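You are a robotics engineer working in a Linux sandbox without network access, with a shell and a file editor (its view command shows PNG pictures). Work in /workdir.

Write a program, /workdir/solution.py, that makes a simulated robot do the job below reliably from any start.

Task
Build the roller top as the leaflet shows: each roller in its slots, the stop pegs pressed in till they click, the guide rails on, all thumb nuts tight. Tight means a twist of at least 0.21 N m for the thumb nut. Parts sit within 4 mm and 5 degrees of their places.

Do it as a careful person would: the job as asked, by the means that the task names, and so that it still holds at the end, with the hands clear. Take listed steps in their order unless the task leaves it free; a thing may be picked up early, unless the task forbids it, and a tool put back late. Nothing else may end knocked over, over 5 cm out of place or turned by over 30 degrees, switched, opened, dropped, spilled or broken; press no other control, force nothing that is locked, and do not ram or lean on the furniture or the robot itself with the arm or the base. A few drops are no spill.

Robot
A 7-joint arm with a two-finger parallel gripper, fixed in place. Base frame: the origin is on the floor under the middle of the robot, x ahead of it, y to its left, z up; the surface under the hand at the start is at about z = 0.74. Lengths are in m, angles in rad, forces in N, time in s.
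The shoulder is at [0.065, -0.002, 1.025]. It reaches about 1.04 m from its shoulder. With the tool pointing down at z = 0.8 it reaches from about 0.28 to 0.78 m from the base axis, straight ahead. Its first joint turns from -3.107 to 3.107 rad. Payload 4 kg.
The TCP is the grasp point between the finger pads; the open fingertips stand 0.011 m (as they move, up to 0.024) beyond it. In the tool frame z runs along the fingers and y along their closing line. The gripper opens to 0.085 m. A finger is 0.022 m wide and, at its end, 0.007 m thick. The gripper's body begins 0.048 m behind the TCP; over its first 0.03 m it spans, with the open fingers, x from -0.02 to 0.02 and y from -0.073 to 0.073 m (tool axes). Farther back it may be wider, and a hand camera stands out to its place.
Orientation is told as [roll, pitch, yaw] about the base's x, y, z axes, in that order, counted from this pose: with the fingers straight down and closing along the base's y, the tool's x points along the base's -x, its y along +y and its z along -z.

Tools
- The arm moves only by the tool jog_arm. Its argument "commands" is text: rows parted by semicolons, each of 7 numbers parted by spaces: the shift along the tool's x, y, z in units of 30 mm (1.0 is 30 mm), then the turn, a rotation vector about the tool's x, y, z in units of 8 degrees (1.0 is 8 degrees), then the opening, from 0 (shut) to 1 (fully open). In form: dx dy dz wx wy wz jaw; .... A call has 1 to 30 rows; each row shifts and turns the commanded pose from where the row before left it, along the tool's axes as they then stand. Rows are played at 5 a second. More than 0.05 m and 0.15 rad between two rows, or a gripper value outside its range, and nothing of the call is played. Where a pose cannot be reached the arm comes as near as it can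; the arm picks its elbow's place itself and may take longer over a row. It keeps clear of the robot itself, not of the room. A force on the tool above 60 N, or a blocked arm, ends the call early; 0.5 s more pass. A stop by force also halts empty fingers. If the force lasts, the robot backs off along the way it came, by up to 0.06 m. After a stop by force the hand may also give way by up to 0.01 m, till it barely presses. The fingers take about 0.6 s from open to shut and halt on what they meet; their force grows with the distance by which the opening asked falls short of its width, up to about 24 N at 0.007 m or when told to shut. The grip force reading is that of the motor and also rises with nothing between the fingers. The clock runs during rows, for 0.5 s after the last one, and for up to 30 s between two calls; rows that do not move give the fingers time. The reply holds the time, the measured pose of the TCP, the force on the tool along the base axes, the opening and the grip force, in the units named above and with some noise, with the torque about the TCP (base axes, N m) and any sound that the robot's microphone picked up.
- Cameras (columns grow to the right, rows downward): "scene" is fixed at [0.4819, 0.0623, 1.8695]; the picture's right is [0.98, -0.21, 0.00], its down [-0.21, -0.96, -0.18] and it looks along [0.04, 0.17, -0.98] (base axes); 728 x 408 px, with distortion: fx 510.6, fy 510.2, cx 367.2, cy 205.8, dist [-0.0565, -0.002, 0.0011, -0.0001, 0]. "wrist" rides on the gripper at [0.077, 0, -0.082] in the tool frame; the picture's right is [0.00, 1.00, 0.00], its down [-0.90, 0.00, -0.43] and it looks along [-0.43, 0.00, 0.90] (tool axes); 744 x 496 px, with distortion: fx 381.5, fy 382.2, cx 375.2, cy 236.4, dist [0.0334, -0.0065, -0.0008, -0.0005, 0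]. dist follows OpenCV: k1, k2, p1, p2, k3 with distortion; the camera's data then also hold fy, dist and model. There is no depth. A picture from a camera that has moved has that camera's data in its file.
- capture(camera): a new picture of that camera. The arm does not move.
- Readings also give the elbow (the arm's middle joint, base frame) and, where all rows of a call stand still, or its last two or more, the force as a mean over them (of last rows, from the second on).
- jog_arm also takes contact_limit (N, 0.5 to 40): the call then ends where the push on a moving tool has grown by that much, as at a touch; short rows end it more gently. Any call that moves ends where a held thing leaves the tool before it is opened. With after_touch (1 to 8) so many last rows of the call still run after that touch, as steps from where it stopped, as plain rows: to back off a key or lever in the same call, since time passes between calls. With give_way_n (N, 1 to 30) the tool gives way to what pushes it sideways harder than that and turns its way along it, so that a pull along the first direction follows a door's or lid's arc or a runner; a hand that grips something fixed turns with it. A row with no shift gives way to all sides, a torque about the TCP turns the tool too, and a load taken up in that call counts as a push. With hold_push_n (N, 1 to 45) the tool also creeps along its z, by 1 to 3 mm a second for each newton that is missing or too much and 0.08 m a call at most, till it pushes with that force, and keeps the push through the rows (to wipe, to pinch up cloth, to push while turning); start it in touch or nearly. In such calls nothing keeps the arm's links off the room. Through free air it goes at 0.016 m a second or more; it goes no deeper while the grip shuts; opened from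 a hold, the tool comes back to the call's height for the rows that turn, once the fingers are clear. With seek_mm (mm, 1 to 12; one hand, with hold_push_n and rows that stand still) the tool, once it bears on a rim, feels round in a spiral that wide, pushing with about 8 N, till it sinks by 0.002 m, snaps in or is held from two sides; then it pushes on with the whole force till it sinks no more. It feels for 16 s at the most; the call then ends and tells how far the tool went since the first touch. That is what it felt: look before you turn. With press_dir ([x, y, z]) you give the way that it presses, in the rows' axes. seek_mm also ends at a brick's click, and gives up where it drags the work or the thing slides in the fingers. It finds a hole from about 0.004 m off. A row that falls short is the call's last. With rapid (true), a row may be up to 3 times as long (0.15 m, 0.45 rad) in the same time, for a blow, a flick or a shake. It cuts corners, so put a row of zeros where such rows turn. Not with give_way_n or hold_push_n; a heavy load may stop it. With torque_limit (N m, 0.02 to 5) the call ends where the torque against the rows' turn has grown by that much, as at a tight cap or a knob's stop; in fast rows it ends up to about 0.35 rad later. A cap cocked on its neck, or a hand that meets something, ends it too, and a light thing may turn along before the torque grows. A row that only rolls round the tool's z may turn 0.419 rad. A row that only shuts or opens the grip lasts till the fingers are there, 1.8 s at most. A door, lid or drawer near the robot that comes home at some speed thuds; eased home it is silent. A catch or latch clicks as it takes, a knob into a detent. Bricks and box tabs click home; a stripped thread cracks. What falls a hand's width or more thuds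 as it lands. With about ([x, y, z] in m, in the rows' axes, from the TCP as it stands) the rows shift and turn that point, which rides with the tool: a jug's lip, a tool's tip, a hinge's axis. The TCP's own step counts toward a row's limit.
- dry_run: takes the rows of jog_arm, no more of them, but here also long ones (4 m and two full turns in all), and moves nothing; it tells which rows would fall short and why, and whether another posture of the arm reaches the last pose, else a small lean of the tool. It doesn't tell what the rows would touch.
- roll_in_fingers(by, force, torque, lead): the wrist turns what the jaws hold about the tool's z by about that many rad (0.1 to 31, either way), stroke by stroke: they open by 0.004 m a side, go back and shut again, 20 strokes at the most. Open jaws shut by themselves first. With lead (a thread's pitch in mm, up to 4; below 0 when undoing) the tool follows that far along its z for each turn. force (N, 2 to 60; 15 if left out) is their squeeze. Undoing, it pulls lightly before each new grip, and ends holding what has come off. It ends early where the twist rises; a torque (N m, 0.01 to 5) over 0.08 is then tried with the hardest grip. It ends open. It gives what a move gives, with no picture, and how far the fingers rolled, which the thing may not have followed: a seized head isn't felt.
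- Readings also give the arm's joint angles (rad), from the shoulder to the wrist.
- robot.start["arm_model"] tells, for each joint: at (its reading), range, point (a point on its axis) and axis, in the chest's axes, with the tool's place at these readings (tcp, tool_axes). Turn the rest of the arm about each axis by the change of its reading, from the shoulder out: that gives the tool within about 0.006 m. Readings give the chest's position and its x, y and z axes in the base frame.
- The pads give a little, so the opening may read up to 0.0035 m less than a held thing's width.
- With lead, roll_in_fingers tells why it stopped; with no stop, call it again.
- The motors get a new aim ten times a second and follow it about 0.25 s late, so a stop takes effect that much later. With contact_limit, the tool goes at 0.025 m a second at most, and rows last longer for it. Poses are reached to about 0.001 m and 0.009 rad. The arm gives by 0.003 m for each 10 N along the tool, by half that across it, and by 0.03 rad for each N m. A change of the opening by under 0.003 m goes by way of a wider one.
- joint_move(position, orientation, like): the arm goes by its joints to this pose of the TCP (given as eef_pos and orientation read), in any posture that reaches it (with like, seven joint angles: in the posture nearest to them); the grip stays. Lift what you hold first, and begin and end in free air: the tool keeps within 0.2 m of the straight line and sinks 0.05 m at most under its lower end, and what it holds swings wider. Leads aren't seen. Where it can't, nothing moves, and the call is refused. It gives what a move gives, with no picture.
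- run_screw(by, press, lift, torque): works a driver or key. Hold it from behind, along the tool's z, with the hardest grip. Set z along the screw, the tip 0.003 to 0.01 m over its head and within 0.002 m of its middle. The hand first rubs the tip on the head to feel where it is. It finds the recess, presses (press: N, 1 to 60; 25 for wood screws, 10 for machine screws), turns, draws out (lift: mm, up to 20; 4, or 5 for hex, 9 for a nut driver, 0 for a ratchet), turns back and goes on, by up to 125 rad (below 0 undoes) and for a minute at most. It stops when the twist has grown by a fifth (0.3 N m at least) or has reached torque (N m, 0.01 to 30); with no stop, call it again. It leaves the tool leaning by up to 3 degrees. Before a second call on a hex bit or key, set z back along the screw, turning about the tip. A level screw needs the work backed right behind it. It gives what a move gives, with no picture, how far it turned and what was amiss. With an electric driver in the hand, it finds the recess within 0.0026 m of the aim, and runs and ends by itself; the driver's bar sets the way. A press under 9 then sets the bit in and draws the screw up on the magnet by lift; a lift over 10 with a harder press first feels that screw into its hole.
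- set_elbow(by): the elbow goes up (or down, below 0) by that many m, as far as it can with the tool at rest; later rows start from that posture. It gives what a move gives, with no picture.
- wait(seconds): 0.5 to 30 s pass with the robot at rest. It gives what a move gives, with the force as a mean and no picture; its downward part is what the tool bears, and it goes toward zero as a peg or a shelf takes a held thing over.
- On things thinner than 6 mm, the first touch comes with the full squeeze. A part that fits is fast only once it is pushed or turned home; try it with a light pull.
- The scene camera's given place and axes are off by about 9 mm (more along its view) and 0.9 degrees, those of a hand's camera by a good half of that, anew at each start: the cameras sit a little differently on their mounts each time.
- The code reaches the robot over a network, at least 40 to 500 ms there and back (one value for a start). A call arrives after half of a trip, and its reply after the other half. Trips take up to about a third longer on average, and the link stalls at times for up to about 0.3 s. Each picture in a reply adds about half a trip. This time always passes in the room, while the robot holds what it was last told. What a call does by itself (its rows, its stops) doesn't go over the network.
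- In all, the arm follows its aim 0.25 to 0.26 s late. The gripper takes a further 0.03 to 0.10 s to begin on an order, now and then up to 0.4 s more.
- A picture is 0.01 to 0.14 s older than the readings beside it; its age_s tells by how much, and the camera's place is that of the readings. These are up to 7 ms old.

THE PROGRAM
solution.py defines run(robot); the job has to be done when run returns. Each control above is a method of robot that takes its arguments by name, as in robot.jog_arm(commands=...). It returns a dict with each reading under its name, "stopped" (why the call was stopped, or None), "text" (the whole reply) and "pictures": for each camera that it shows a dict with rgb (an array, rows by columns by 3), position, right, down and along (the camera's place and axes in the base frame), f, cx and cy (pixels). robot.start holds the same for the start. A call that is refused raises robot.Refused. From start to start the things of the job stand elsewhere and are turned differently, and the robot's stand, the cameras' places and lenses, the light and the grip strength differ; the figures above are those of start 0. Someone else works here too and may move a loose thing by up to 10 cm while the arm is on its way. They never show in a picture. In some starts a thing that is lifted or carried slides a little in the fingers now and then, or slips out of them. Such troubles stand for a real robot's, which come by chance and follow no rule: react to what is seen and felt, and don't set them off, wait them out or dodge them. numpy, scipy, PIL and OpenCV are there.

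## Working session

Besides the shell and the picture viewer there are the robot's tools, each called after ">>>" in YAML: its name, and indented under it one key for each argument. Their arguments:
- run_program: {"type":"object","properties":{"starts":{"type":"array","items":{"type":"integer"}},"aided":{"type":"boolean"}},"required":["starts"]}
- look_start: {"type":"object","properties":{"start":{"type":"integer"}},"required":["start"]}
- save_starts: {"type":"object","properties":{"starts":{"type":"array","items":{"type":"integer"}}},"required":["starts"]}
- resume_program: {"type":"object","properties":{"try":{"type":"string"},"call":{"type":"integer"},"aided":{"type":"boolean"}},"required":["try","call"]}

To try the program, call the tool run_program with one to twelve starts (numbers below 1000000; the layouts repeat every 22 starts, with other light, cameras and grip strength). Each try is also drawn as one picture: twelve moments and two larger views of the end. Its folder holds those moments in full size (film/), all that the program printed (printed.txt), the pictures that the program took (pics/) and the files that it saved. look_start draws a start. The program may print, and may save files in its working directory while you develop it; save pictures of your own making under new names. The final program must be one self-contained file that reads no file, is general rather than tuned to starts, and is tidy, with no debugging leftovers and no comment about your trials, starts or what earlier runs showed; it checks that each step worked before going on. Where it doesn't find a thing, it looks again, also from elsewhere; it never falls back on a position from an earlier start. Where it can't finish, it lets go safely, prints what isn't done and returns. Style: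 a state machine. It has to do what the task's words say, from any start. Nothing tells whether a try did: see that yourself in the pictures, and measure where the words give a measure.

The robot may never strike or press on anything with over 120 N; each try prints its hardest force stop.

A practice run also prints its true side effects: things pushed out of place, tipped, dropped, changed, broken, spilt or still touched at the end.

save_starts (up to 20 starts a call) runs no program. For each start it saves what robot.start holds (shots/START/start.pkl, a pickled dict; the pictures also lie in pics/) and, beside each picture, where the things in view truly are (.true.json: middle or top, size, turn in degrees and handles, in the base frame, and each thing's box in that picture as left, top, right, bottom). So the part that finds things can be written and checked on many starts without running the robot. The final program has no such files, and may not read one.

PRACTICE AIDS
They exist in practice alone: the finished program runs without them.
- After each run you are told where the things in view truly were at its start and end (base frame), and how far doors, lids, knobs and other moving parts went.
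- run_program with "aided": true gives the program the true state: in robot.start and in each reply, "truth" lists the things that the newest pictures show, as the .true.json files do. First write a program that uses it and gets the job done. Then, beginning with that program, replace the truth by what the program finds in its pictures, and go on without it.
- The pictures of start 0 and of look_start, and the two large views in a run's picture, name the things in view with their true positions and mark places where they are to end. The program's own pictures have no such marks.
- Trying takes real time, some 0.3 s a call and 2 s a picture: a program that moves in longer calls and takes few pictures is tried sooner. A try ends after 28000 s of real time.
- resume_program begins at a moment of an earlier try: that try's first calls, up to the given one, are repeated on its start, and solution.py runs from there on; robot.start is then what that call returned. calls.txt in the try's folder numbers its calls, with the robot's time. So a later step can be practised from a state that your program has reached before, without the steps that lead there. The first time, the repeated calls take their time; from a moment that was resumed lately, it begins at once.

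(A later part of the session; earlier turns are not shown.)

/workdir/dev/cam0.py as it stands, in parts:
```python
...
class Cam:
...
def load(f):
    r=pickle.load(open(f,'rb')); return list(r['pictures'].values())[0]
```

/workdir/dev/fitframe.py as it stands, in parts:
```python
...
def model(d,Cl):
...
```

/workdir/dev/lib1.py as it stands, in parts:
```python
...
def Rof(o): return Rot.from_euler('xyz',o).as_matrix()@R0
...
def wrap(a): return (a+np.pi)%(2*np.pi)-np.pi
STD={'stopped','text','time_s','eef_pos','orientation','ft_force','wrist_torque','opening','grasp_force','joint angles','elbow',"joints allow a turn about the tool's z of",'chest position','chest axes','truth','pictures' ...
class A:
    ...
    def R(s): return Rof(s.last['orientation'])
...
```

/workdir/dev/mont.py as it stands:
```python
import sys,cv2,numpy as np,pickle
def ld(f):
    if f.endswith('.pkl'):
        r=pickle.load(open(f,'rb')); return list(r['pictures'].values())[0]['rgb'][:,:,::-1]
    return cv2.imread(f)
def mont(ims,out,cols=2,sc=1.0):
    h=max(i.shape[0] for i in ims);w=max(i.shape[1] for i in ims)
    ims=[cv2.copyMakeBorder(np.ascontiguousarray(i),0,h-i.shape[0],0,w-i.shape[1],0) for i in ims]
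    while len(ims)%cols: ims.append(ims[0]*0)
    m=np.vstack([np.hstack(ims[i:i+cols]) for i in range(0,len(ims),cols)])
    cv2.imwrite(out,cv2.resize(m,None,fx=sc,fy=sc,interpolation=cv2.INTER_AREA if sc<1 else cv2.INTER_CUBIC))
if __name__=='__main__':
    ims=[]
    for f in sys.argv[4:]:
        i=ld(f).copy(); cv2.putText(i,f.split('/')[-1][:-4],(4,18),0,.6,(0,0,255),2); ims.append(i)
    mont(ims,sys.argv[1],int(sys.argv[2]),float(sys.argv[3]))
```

View /workdir/dev/v/a.png

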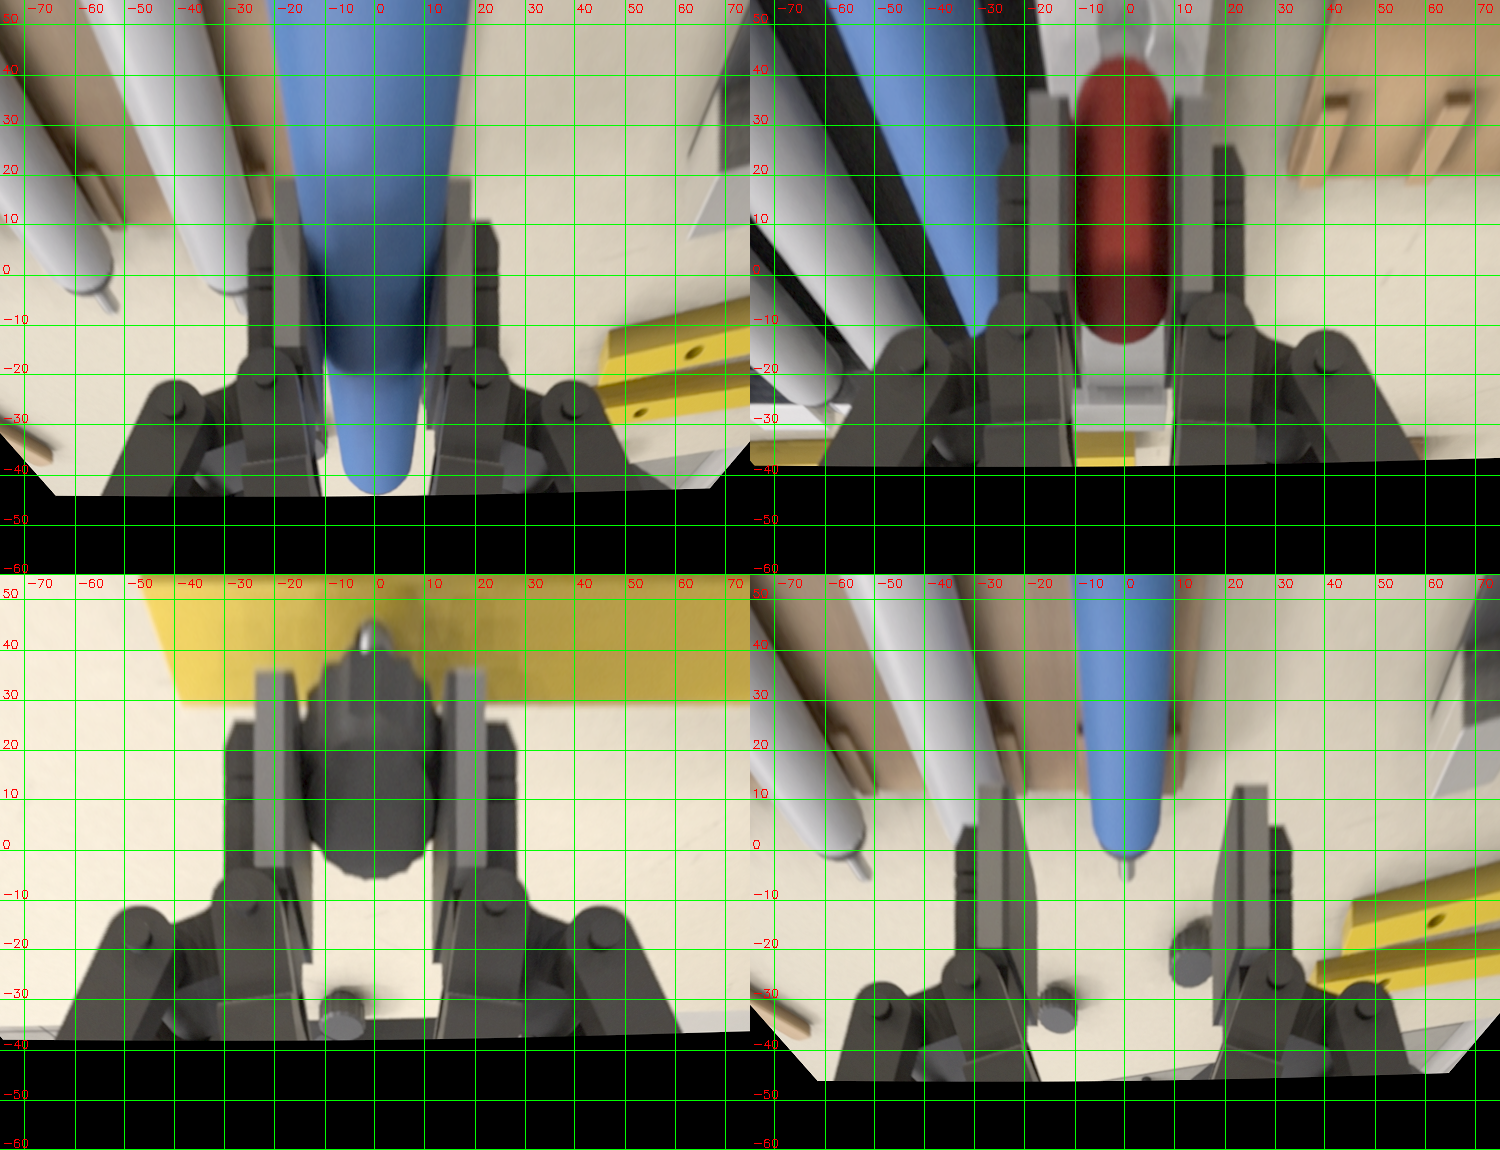

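```bash
cd /workdir; python3 - <<'EOF'
import sys; sys.path.insert(0,'dev')
from cam0 import *; from lib1 import *
import glob
for d in ('007_start7','009_start0','009_start22'):
    A=[];b=[];ch=[]
    for f in sorted(glob.glob(f'runs/{d}/*.pkl')):
        r=pickle.load(open(f,'rb'))
        if 'wrist' not in r['pictures']: continue
        c=Cam(r['pictures']['wrist']);R=Rof(r['last']['orientation']);A.append(np.c_[R,np.eye(3)]);b.append(c.C-r['last']['eef_pos'])
        im=c.rgb[::4,::4].reshape(-1,3).astype(float)+1; l=np.log(im[:,1:]/im[:,:1]); m=(l[:,1]<-.1)&(l[:,1]>-.45)&(im[:,0]>120)&(l[:,0]>-.15)
        if m.mean()>.15: ch.append(np.r_[np.median(l[m],0),np.median(im[m,0])])
    L=np.array([a[:,:3].T@v for a,v in zip(A,b)])
    print(d,np.round(np.median(L,0)*1e3,2),np.round(np.std(L,0)*1e3,2),'chroma',np.round(np.mean(ch,0),3),np.round(np.std(ch,0),3))
for s in range(0,22,3):
    r=pickle.load(open(f'shots/{s}/start.pkl','rb'));c=Cam(r['pictures']['wrist']);R=Rof(r['orientation']);print(s,np.round(R.T@(c.C-r['eef_pos'])*1e3,1),np.round((R.T@c.R)[:,2],4),end=' | ')
EOF
cat > dev/p1_head.py <<'EOF'
"""Builds the roller top: brake rollers, plain rollers, stop pegs, guide rails, thumb nuts.

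The scene camera tells roughly where the work lies. Everything else is measured with the wrist
camera, by fitting edge models of the parts to its pictures, and checked by touch.
Lengths are in m, angles in rad, forces in N. Poses are 4 x 4 matrices in the base frame.
"""
import enum
import itertools
from dataclasses import dataclass

import cv2
import numpy as np
from scipy.spatial.transform import Rotation

# The frame, from its middle on the table: x toward the peg holes, z up.
FRAME_HALF = 0.175
WALL_IN, WALL_OUT, WALL_TOP = 0.0645, 0.0805, 0.0345
SLOT_X = -0.150 + 0.044 * np.arange(7)
SLOT_HALF, SLOT_MOUTH, SLOT_FLOOR = 0.0046, 0.0068, 0.0203
PLATE_TOP = 0.0075
BAR_X, BAR_TOP = 0.1408, 0.0264
HOLE_X, HOLE_Y, HOLE_R = 0.158, 0.028, 0.0053
STUD_X, STUD_Y, STUD_R, STUD_TOP = 0.128, 0.0725, 0.0028, 0.061

# The parts, each from its middle. Rollers and rails lie along x, pegs and nuts stand along z.
ROLLER_R, ROLLER_BODY, ROLLER_CAP, ROLLER_HALF = 0.014, 0.059, 0.062, 0.077
PEG_R, PEG_HALF, PEG_SHOULDER = 0.010, 0.025, -0.010
RAIL_R, RAIL_HALF, RAIL_HOLE_R = 0.008, 0.170, 0.0036
NUT_R, NUT_HALF = 0.0138, 0.0085

TABLE_Z = 0.74
RACK_Z = 0.020
BRAKE_SLOTS = (3, 6)

# The hand and the arm.
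TIP = 0.0237
PAD_HALF = 0.011
FULL_OPENING = 0.085
WRIST_BACK = 0.3095
REACH = 0.726
CAMERA_LEAN = 0.445

X, Y, Z = np.eye(3)


# ---------------------------------------------------------------------------------- geometry

def wrap(angle):
    return (angle + np.pi) % (2 * np.pi) - np.pi


def unit(v):
    return v / (np.linalg.norm(v, axis=-1, keepdims=True) + 1e-12)


def ramp(value, low, high):
    return np.clip((value - low) / (high - low), 0, 1)


def turn(vector):
    return Rotation.from_rotvec(vector).as_matrix()


def turn_of(matrix):
    return Rotation.from_matrix(matrix).as_rotvec()


def pose(position=(0, 0, 0), axes=np.eye(3)):
    result = np.eye(4)
    result[:3, :3], result[:3, 3] = axes, position
    return result


def inverse(p):
    return pose(-p[:3, :3].T @ p[:3, 3], p[:3, :3].T)


def carry(p, points):
    return np.asarray(points) @ p[:3, :3].T + p[:3, 3]


def shifted(p, by):
    return pose(p[:3, 3] + by, p[:3, :3])


def turned(p, vector, about):
    r = turn(vector)
    return pose(about + r @ (p[:3, 3] - about), r @ p[:3, :3])


def yaw_of(p):
    return np.arctan2(p[1, 0], p[0, 0])


def tool_axes(heading, pitch=0.0, roll=0.0):
    """Fingers down with the camera toward heading; pitch swings the fingers that way too."""
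    return turn(Z * heading) @ turn(X * (np.pi + roll)) @ turn(Y * pitch)


def apart(a, b):
    return np.linalg.norm(a[:2, 3] - b[:2, 3])


@dataclass
class Solid:
    """A box with rounded edges that may hide a thing or stand in the hand's way."""
    place: np.ndarray
    half: tuple
    radius: float = 0.0

    def distance(self, points):
        q = np.abs(carry(inverse(self.place), points)) - self.half + self.radius
        return np.linalg.norm(np.maximum(q, 0), axis=-1) + np.minimum(q.max(-1), 0) - self.radius

    def hides(self, points, eye):
        back = inverse(self.place)
        p = carry(back, points)
        ray = carry(back, eye) - p + 1e-9
        half = np.array(self.half) - 0.0004
        a, b = (-half - p) / ray, (half - p) / ray
        enter, leave = np.minimum(a, b).max(1), np.maximum(a, b).min(1)
        return (leave > enter) & (leave > 0) & (enter < 1)


def block(place, low, high):
    low, high = np.array(low), np.array(high)
    return Solid(place @ pose((low + high) / 2), np.abs(high - low) / 2)


def hand_boxes(opening):
    """Corners of the boxes that make up the two fingers, in the tool frame."""
    half, back = opening / 2, 0.013 * (opening / FULL_OPENING) ** 3
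    boxes = [((-PAD_HALF, half, -0.014), (PAD_HALF, half + 0.0075, TIP)),
             ((-0.008, half, -0.020), (0.008, half + 0.0135, 0.015)),
             ((-0.019, min(half, 0.012), -0.050), (0.019, half + 0.0135, -0.019)),
             ((-0.0135, half, -0.050), (0.0135, half + 0.033, -0.020))]
    return [(np.array(low) * (1, side, 1) - Z * back, np.array(high) * (1, side, 1) - Z * back)
            for low, high in boxes for side in (-1, 1)]


def corners(low, high):
    return np.array(list(itertools.product(*zip(low, high))))


# ---------------------------------------------------------------------------------- pictures

def table_tint(pictures):
    """The commonest bright colour of downward pictures, which is that of the table."""
    rgb = np.concatenate([p["rgb"][::4, ::4].reshape(-1, 3) for p in pictures]) + 1.0
    rgb = rgb[(rgb.sum(1) > np.median(rgb.sum(1))) & (rgb.max(1) < 250)]
    hue = np.log(rgb[:, [0, 2]] / rgb[:, [1]])
    counts, red, blue = np.histogram2d(*hue.T, bins=100, range=[(-0.75, 0.75)] * 2)
    i, j = np.unravel_index(cv2.GaussianBlur(counts, (0, 0), 1.2).argmax(), counts.shape)
    return np.median(rgb[np.abs(hue - (red[i], blue[j])).max(1) < 0.05], axis=0)


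class View:
    """A picture with its camera. mount corrects the camera's place and axes, in its own axes."""

    def __init__(self, picture, tint, mount=np.eye(4), tool=None, opening=None, margin=4):
        self.picture, self.tool, self.opening = picture, tool, opening
        axes = np.array([picture["right"], picture["down"], picture["along"]]).T
        self.given = pose(picture["position"], turn(turn_of(axes)))
        self.rgb = cv2.GaussianBlur(picture["rgb"].astype(np.float32), (0, 0), 0.7)
        self.size = np.array(self.rgb.shape[1::-1])
        self.tint = np.float32(tint)
        self.layers = {}
        self.set_mount(mount, margin)

    def set_mount(self, mount, margin=4):
        self.camera = self.given @ mount
        self.eye = self.camera[:3, 3]
        hand = np.zeros(self.rgb.shape[:2], np.uint8)
        if self.tool is not None:
            for box in hand_boxes(self.opening):
                outline = self.project(carry(self.tool, corners(*box)))
                cv2.fillConvexPoly(hand, cv2.convexHull(outline.astype(np.int32)), 1)
            hand = cv2.dilate(hand, np.ones((2 * margin + 1,) * 2, np.uint8))
        self.open = np.float32(hand == 0)

    def project(self, points):
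        p = self.picture
        q = (points - self.eye) @ self.camera[:3, :3]
        depth = np.maximum(q[..., 2], 1e-3)
        x, y = np.clip(q[..., 0] / depth, -2, 2), np.clip(q[..., 1] / depth, -2, 2)
        k1, k2, p1, p2 = p["dist"][:4]
        r = x * x + y * y
        gain = 1 + k1 * r + k2 * r * r
        return np.stack([p["f"] * (x * gain + 2 * p1 * x * y + p2 * (r + 2 * x * x)) + p["cx"],
                         p["fy"] * (y * gain + p1 * (r + 2 * y * y) + 2 * p2 * x * y) + p["cy"]], -1)

    @staticmethod
    def read(image, pixels, how=cv2.INTER_LINEAR):
        pixels = np.float32(pixels)
        return cv2.remap(image, pixels[..., 0], pixels[..., 1], how)

    def colour(self, name):
        """How much each pixel looks like the named colour, from 0 to 1."""
        if not self.layers:
            soft = (cv2.GaussianBlur(self.rgb, (0, 0), 0.7) + 2) / self.tint
            r, g, b = soft[..., 0], soft[..., 1], soft[..., 2]
            cool, green = np.log(b / r), np.log(g / r)
            plain = ramp(np.abs(cool), 0.15, 0.08) * ramp(np.abs(green), 0.10, 0.05)
            lit = g[(plain > 0.9) & (g > 0.5)]
            value = soft.mean(2) / (np.median(lit) if lit.size > 0.05 * g.size else 1.0)
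            self.layers = {
                "table": plain * ramp(value, 0.35, 0.5),
                "red": ramp(green, -0.55, -0.85) * ramp(cool, -0.2, -0.4),
                "blue": ramp(cool, 0.6, 0.95) * ramp(np.log(b / g), 0.3, 0.5),
                "yellow": ramp(np.log(b / g), -0.35, -0.6) * ramp(green, -0.36, -0.27),
                "grey": ramp(cool, 0.06, 0.15) * ramp(cool, 0.9, 0.6) * ramp(value, 0.27, 0.42),
                "dark": ramp(value, 0.62, 0.42) * ramp(cool, -0.2, -0.05) * ramp(cool, 0.9, 0.6),
                "wood": ramp(cool, -0.2, -0.35) * ramp(green, -0.1, -0.18) * ramp(green, -0.7, -0.55)}
        return np.float32(self.layers[name])

    def share(self, name, points):
        """The mean of a colour over those of the points that are in sight, and how many are."""
        pixels = self.project(points)[None]
        seen = self.read(self.open, pixels)[0] > 0.9
        value = self.read(self.colour(name), pixels)[0]
        return (value[seen].mean() if seen.any() else 0.0), seen.mean()

    def from_above(self, image, centre, radius, step):
        """The image as it lies on the level plane through centre, what is in sight, the grid."""
        ticks = np.arange(-radius, radius, step)
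        grid = centre + ticks[None, :, None] * X + ticks[:, None, None] * Y
        pixels = self.project(grid)
        return self.read(image, pixels), np.float32(self.read(self.open, pixels) > 0.9), grid


# ------------------------------------------------------------------------------- edge models
# An edge sample is a row: its point, the way its edge runs, and the way into its surface.

def line(a, b, count, inward=Z):
    a, b = np.array(a, float), np.array(b, float)
    points = a + (b - a) * (np.arange(count)[:, None] + 1) / (count + 1)
    return np.hstack([points, np.tile(unit(b - a), (count, 1)), np.tile(inward, (count, 1))])


def ring(centre, radius, count, axis=Z, inward=1.0):
    u = Y if axis[0] else X
    angle = np.arange(count)[:, None] * 2 * np.pi / count
    out = np.cos(angle) * u + np.sin(angle) * np.cross(axis, u)
    return np.hstack([centre + radius * out, np.cross(axis, out), -inward * out])


def flanks(eye, axis, radius, low, high, count, base=np.zeros(3)):
    """The two straight edges that a cylinder shows to the eye."""
    toward = eye - base - ((eye - base) @ axis) * axis
    cosine = min(radius / np.linalg.norm(toward), 0.9)
    edges = []
    for side in (-1, 1):
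        out = cosine * unit(toward) + side * np.sqrt(1 - cosine ** 2) * np.cross(axis, unit(toward))
        edges.append(line(base + radius * out + low * axis, base + radius * out + high * axis, count, -out))
    return np.vstack(edges)


def cylinder(eye, axis, radius, low, high, count, capped=False):
    """The outline of a cylinder; if capped, that of its side alone."""
    edges = [flanks(eye, axis, radius, low, high, count)]
    for end, way in ((low, -axis), (high, axis)):
        rim = ring(end * axis, radius, 40, axis)
        side_seen = (unit(eye - rim[:, :3]) * -rim[:, 6:]).sum(1)
        if (eye - end * axis) @ way > 0 and not capped:
            edges.append(rim[side_seen < 0])
        else:
            rim[:, 6:] = -way
            edges.append(rim[side_seen > (0.25 if capped else 0)])
    return np.vstack(edges)


def roller_edges(eye):
    return cylinder(eye, X, ROLLER_R, -ROLLER_BODY, ROLLER_BODY, 30, capped=True)


def peg_edges(eye):
    return cylinder(eye, Z, PEG_R, PEG_SHOULDER, PEG_HALF, 10)


def nut_edges(eye):
    return cylinder(eye, Z, NUT_R, -NUT_HALF, NUT_HALF, 4)


def rail_edges(eye):
    half = np.array([RAIL_HALF, RAIL_R, RAIL_R])
    edges = [ring(np.array([x, 0, RAIL_R]), RAIL_HOLE_R, 16, inward=-1.0) for x in (-STUD_X, STUD_X)]
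    for (i, j, k), a, b in itertools.product(((0, 1, 2), (1, 0, 2), (2, 0, 1)), (-1, 1), (-1, 1)):
        along, u, v = np.eye(3)[[i, j, k]]
        if (a * eye[j] > half[j]) != (b * eye[k] > half[k]):
            middle = a * half[j] * u + b * half[k] * v
            edges.append(line(middle - half[i] * along, middle + half[i] * along,
                              (70, 6, 2)[i], -unit(a * u + b * v)))
    return np.vstack(edges)


def teeth(gap):
    return zip(np.r_[-FRAME_HALF, SLOT_X + gap], np.r_[SLOT_X - gap, FRAME_HALF])


def frame_solids(place, slotted=False):
    solids = [block(place, (BAR_X, -WALL_IN, 0), (FRAME_HALF, WALL_IN, BAR_TOP)),
              block(place, (-FRAME_HALF, -WALL_IN, 0), (FRAME_HALF, WALL_IN, PLATE_TOP))]
    for s in (-1, 1):
        spans = [(-FRAME_HALF, FRAME_HALF, SLOT_FLOOR if slotted else WALL_TOP)]
        if slotted:
            spans += [(a, b, WALL_TOP - 0.003) for a, b in teeth(SLOT_HALF)]
            spans += [(a, b, WALL_TOP) for a, b in teeth(SLOT_MOUTH)]
        else:
            solids += [Solid(place @ pose((x, s * STUD_Y, STUD_TOP / 2)), (0.003, 0.003, STUD_TOP / 2))
                       for x in (-STUD_X, STUD_X)]
        solids += [block(place, (a, s * WALL_IN, 0), (b, s * WALL_OUT, top)) for a, b, top in spans]
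    return solids


def fixed_frame_edges():
    edges = [line((x, -0.06, z), (x, 0.06, z), 16)
             for x, z in ((BAR_X, BAR_TOP), (FRAME_HALF, BAR_TOP), (-FRAME_HALF, PLATE_TOP))]
    for s in (-1, 1):
        edges.append(ring(np.array([HOLE_X, s * HOLE_Y, BAR_TOP]), HOLE_R, 14))
        edges.append(line((-FRAME_HALF, s * WALL_OUT, PLATE_TOP), (FRAME_HALF, s * WALL_OUT, PLATE_TOP), 16))
        for a, b in teeth(SLOT_MOUTH):
            edges.append(line((a, s * WALL_IN, WALL_TOP), (b, s * WALL_IN, WALL_TOP), 5))
            edges.append(line((a, s * WALL_OUT, WALL_TOP), (b, s * WALL_OUT, WALL_TOP), 3))
            edges += [line((x, s * WALL_IN, WALL_TOP), (x, s * WALL_OUT, WALL_TOP),
                           4 if abs(x) == FRAME_HALF else 2) for x in (a, b)]
        for x, y in itertools.product(SLOT_X, (s * WALL_IN, s * WALL_OUT)):
            edges.append(line((x - SLOT_HALF, y, SLOT_FLOOR), (x + SLOT_HALF, y, SLOT_FLOOR), 1))
            edges += [line((x + d, y, SLOT_FLOOR + 0.001), (x + d, y, WALL_TOP - 0.005), 2)
                      for d in (-SLOT_HALF, SLOT_HALF)]
    return np.vstack(edges)


FRAME_EDGES = fixed_frame_edges()
FRAME_BODY = frame_solids(pose(), slotted=True)


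def in_sight(edges, eye, solids):
    hidden = np.zeros(len(edges), bool)
    for solid in solids:
        hidden |= solid.hides(edges[:, :3], eye)
    return edges[~hidden]


def frame_edges(eye):
    studs = [flanks(eye, Z, STUD_R, WALL_TOP + 0.002, STUD_TOP - 0.001, 5, np.array([x, y, 0]))
             for x in (-STUD_X, STUD_X) for y in (-STUD_Y, STUD_Y)]
    return in_sight(np.vstack([FRAME_EDGES] + studs), eye, FRAME_BODY)


@dataclass(frozen=True)
class Kind:
    name: str
    edges: object
    colour: str = None
    half: tuple = None      # of the box around it
    width: float = 0.0      # between the fingers
    rest: float = 0.0       # height of its middle where it waits
    count: int = 1

    @property
    def long(self):
        return self.half[0] > 0.05

    def solid(self, place):
        return Solid(place, self.half, 0.0 if self is RAIL else 0.7 * min(self.half))


FRAME = Kind("roller frame", frame_edges)
BRAKE = Kind("brake roller", roller_edges, "blue", (ROLLER_CAP, ROLLER_R, ROLLER_R), 0.028, RACK_Z, 2)
PLAIN = Kind("plain roller", roller_edges, "grey", (ROLLER_CAP, ROLLER_R, ROLLER_R), 0.028, RACK_Z, 5)
PEG = Kind("stop peg", peg_edges, "red", (PEG_R, PEG_R, PEG_HALF), 0.020, PEG_HALF, 2)
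RAIL = Kind("guide rail", rail_edges, "yellow", (RAIL_HALF, RAIL_R, RAIL_R), 0.016, RAIL_R, 2)
NUT = Kind("thumb nut", nut_edges, "dark", (NUT_R, NUT_R, NUT_HALF), 0.028, NUT_HALF, 4)
ROLLERS = (BRAKE, PLAIN)
BUILD_ORDER = (BRAKE, PLAIN, PEG, RAIL, NUT)


# ----------------------------------------------------------------------------------- fitting

PROFILE_STEP = 0.5
SCATTER = np.random.default_rng(0).uniform(-1, 1, (4000, 6))


@dataclass
class Fit:
    place: np.ndarray
    support: float = 0.0    # share of the edge samples in sight that found an edge
    found: int = 0          # how many did
    seen: float = 0.0       # share of the edge samples that is in sight
    spread: np.ndarray = None


@dataclass
class Profiles:
    """Edge strength across the model's edges in one view, and how the edges move with the pose."""
    points: np.ndarray
    slope: np.ndarray
    offsets: np.ndarray
    strength: np.ndarray
    total: int

    def rows(self, about, axes):
        return np.hstack([self.slope @ axes, np.cross(self.points - about, self.slope) @ axes])

    def peaks(self):
        """The offset of the likeliest edge for each sample, and whether there is one."""
        s = self.strength
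        crest = (s[:, 1:-1] >= s[:, :-2]) & (s[:, 1:-1] > s[:, 2:])
        near = np.exp(-0.5 * (self.offsets[1:-1] / self.offsets[-1]) ** 2)
        k = (crest * s[:, 1:-1] * near).argmax(1) + 1
        before, peak, after = (s[np.arange(len(s)), k + d] for d in (-1, 0, 1))
        fine = np.clip(0.5 * (before - after) / np.minimum(before - 2 * peak + after, -1e-6), -0.5, 0.5)
        return self.offsets[k] + fine * PROFILE_STEP, crest.any(1) & (peak > 0.03)


def profiles(view, kind, place, solids, span):
    edges = kind.edges(carry(inverse(place), view.eye))
    total, axes = len(edges), place[:3, :3]
    edges = np.hstack([carry(place, edges[:, :3]), edges[:, 3:6] @ axes.T, edges[:, 6:] @ axes.T])
    edges = in_sight(edges, view.eye, solids)
    pixels = view.project(edges[:, :3])
    inside = (pixels > 4).all(1) & (pixels < view.size - 5).all(1)
    inside[inside] = view.open[pixels[inside, 1].astype(int), pixels[inside, 0].astype(int)] > 0
    if inside.sum() < 4:
        return None
    points, pixels, edges = edges[inside, :3], pixels[inside], edges[inside]
    motion = np.stack([view.project(points + 1e-4 * e) - pixels for e in (X, Y, Z)], -1) / 1e-4
    along = unit(np.einsum("nij,nj->ni", motion, edges[:, 3:6]))
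    across = np.c_[-along[:, 1], along[:, 0]]
    across *= np.where(np.einsum("ni,nij,nj->n", across, motion, edges[:, 6:]) > 0, -1, 1)[:, None]
    count = int(span / PROFILE_STEP) + 5
    offsets = np.arange(-count, count + 1) * PROFILE_STEP
    track = pixels[:, None] + offsets[None, :, None] * across[:, None]
    rgb = sum(view.read(view.rgb, track + d * along[:, None], cv2.INTER_CUBIC) for d in (-1, 0, 1)) / 3
    step = np.linalg.norm(rgb[:, 5:-3] - rgb[:, 3:-5], axis=2)
    strength = step / (np.linalg.norm(rgb, axis=2).mean(1, keepdims=True) + 60)
    if kind.colour:
        colour = view.read(view.colour(kind.colour), track)
        fall = ramp(colour[:, :-8] - colour[:, 8:], 0.05, 0.4)
        strength *= np.maximum(fall, 0.5 * colour[:, :-8] if kind is PLAIN else 0)
    strength *= view.read(view.open, track[:, 4:-4]) > 0.9
    return Profiles(points, np.einsum("ni,nij->nj", across, motion), offsets[4:-4], strength, total)


def nudged(place, change, axes):
    return shifted(turned(place, axes @ change[3:], place[:3, 3]), axes @ change[:3])


def robust_step(rows, offsets, prior, pull):
    """Least squares for rows @ step = offsets that discounts outliers and keeps near pull."""
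    step, scale = np.zeros(rows.shape[1]), 2.0
    for _ in range(6):
        weight = 1 / (1 + ((offsets - rows @ step) / scale) ** 2)
        normal = (rows.T * weight) @ rows + np.diag(prior ** -2.0)
        step = np.linalg.solve(normal, (rows.T * weight) @ offsets + pull / prior ** 2)
        scale = max(0.6, scale * 0.7)
    return step, np.sqrt(np.diag(np.linalg.inv(normal)))


def vote(views, kind, place, solids, play, axes):
    """The change of pose within play that brings the most edge samples onto edges."""
    changes = np.vstack([np.zeros(6), SCATTER * play])
    score = np.zeros(len(changes))
    for view in views:
        scale = view.picture["f"] / np.linalg.norm(view.eye - place[:3, 3])
        lever = FRAME_HALF if kind is FRAME else max(kind.half)
        span = np.clip(scale * (max(play[:3]) + 0.5 * lever * max(play[3:])), 4, 60)
        p = profiles(view, kind, place, solids, span)
        if p is not None:
            soft = cv2.GaussianBlur(np.float32(np.tanh(p.strength / 0.08)), (0, 1), 1 + span / 8, sigmaY=0.01)
            index = (p.rows(place[:3, 3], axes) @ changes.T - p.offsets[0]) / PROFILE_STEP + 0.5
            score += np.take_along_axis(soft, np.clip(index, 0, soft.shape[1] - 1).astype(int), 1).sum(0)
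    return changes[(score * (1 - 0.03 * ((changes / play) ** 2).sum(1))).argmax()]


def fit(views, kind, guess, play, solids=(), axes=None, search=True):
    """Fits a model. play bounds the shifts along and the turns about the given axes."""
    axes = guess[:3, :3] if axes is None else axes
    play = np.maximum(play, 1e-6)
    place, total = guess, np.zeros(6)
    if search:
        for share in (1.0, 0.35):
            change = vote(views, kind, place, solids, play * share, axes)
            place, total = nudged(place, change, axes), total + change
    for span in (4.0, 3.0, 2.5):
        taken = [p for p in (profiles(v, kind, place, solids, span) for v in views) if p is not None]
        if not taken:
            return Fit(guess)
        rows = np.vstack([p.rows(place[:3, 3], axes) for p in taken])
        offsets, valid = (np.concatenate(part) for part in zip(*(p.peaks() for p in taken)))
        change, spread = robust_step(rows[valid], offsets[valid], play / 2, -total)
        place, total = nudged(place, change, axes), total + change
    good = valid & (np.abs(offsets - rows @ change) < (1.6 if kind is NUT else 1.1))
    return Fit(place, good.mean(), int(good.sum()), len(good) / sum(p.total for p in taken), spread)


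def calibrate(views, places):
    """The camera's true mount and the frame's pose, from views of the frame from several sides."""
    mount, place = np.eye(4), places[0]
    prior = np.array([0.02, 0.02, 0.002, 1e-5, 1e-5, 0.05] + [0.006] * 3 + [0.01] * 3)
    total = np.zeros(12)
    total[2] = place[2, 3] - TABLE_Z
    for span in (2.5, 5.0, 4.0, 3.0, 2.5, 2.5):
        rows, offsets = [], []
        for view, own in zip(views, places):
            p = profiles(view, FRAME, own, (), span)
            offset, valid = p.peaks()
            gap = p.points - carry(place @ inverse(own), p.points)
            offsets.append((offset + (p.slope * gap).sum(1))[valid])
            rows.append(np.hstack([p.rows(place[:3, 3], np.eye(3)), -p.rows(view.eye, view.camera[:3, :3])])[valid])
        rows, offsets = np.vstack(rows), np.concatenate(offsets)
        first = np.linalg.solve(rows.T @ rows + np.diag(prior ** -2.0), rows.T @ offsets - total / prior ** 2)
        first *= places[0] is not places[-1]
        change = first + robust_step(rows, offsets - rows @ first, prior, -total - first)[0]
        total += change
        place = nudged(place, change[:6], np.eye(3))
        mount = mount @ pose(change[6:9], turn(change[9:]))
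        places = [place] * len(views)
        for view in views:
            view.set_mount(mount, 12)
    return mount, place
EOF
cat > dev/t1.py <<'EOF'
import sys,glob,pickle,time; sys.path.insert(0,'dev')
from p1_head import *
import p1_head as M
from lib1 import Rof
from mont import mont
np.set_printoptions(precision=4,suppress=True,linewidth=200)
def ld(f): 
    r=pickle.load(open('runs/'+f+'.pkl','rb')); return r
def mk(f,tint,mount=np.eye(4),op=None,margin=4):
    r=ld(f);p=r['pictures']['wrist']
    if 'last' in r: tool=pose(r['last']['eef_pos'],Rof(r['last']['orientation']));op=r['last']['opening']
    else:
        g=View(p,tint).given; tool=g@inverse(pose((.077,0,-.082),np.array([[0,-.9025,-.4307],[1,0,0],[0,-.4307,.9025]])));op=op or .085
    v=View(p,tint,mount,tool,op,margin); v.truth=r.get('truth'); return v
def draw(v,kind,place,solids=(),im=None):
    if im is None:
        im=v.picture['rgb'][:,:,::-1].copy(); im=cv2.resize(im,None,fx=2,fy=2,interpolation=cv2.INTER_CUBIC)
        cv2.drawContours(im,cv2.findContours(cv2.resize(np.uint8(v.open==0),None,fx=2,fy=2),1,1)[0],-1,(255,255,0),1)
    p=profiles(v,kind,place,solids,2.5)
    if p is None: return im
    o,ok=p.peaks()
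    for u,a,b in zip(v.project(p.points),o,ok): cv2.circle(im,tuple(np.round(u*2+.5).astype(int)),2,(0,255,0) if b and abs(a)<1.1 else (0,0,255),-1)
    return im
if __name__=='__main__':
    tint=table_tint([ld('003_start7/c%d'%i)['pictures']['wrist'] for i in (0,6,8)]);print(tint)
    F0=pose((.481,.283,.74),turn(Z*np.radians(-47)))
    for names in (['003_start7/c0','006_start7/d0','006_start7/d3','006_start7/d6','006_start7/d5'],['003_start7/c1','003_start7/c2','006_start7/d1','006_start7/d4','006_start7/d7','006_start7/d8']):
        t=time.time();vs=[mk(n,tint,margin=20) for n in names]
        fs=[fit([v],FRAME,F0,(.012,.012,.008,.01,.01,.03)) for v in vs]
        print([(round(f.support,2),f.found) for f in fs])
        m,F=calibrate(vs,[f.place for f in fs]); print(m[:3,3],turn_of(m[:3,:3]),F[:3,3],yaw_of(F),time.time()-t)
    pickle.dump((tint,m,F),open('dev/cal7.pkl','wb'))
EOF
python3 dev/t1.py
```

```text
007_start7 [ 76.8   -0.61 -82.05] [0.19 0.18 0.17] chroma [-7.90000e-02 -2.28000e-01  1.79889e+02] [4.0000e-03 1.5000e-02 1.9231e+01]
009_start0 [ 77.34  -0.5  -82.2 ] [0.44 0.62 0.42] chroma [-1.40e-02 -1.62e-01  1.54e+02] [2.0000e-03 1.1000e-02 1.2182e+01]
009_start22 [ 77.16  -0.4  -81.87] [0.39 0.34 0.26] chroma [-6.40000e-02 -2.17000e-01  1.84545e+02] [5.000e-03 2.000e-02 6.542e+00]
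0 [ 76.6   1.  -82.2] [-4.303e-01 -6.000e-04  9.027e-01] | 3 [ 77.3   0.7 -82.6] [-4.305e-01 -6.000e-04  9.026e-01] | 6 [ 76.9   0.6 -82.4] [-4.306e-01 -8.000e-04  9.025e-01] | 9 [ 77.    0.6 -82.1] [-4.298e-01  7.000e-04  9.029e-01] | 12 [ 76.7   0.7 -82.3] [-4.313e-01 -6.000e-04  9.022e-01] | 15 [ 77.1  -0.7 -82.2] [-0.429   0.      0.9033] | 18 [ 77.5  -0.6 -82.1] [-4.317e-01 -9.000e-04  9.020e-01] | 21 [ 76.4   0.2 -82.1] [-0.4307  0.0014  0.9025] | [191. 176. 152.]
[(np.float64(0.82), 279), (np.float64(0.83), 353), (np.float64(0.83), 123), (np.float64(0.83), 147), (np.float64(0.84), 139)]
[ 0.0022 -0.0031 -0.0068] [-0.0049 -0.0032 -0.0145] [0.4798 0.2833 0.7408] -0.8148282059464615 1.4954290390014648
[(np.float64(0.85), 177), (np.float64(0.84), 173), (np.float64(0.89), 192), (np.float64(0.75), 150), (np.float64(0.81), 124), (np.float64(0.81), 118)]
[ 0.0017 -0.0039 -0.0049] [-0.0047 -0.0023 -0.0086] [0.4801 0.2839 0.74  ] -0.8200836601750934 1.6671018600463867
```

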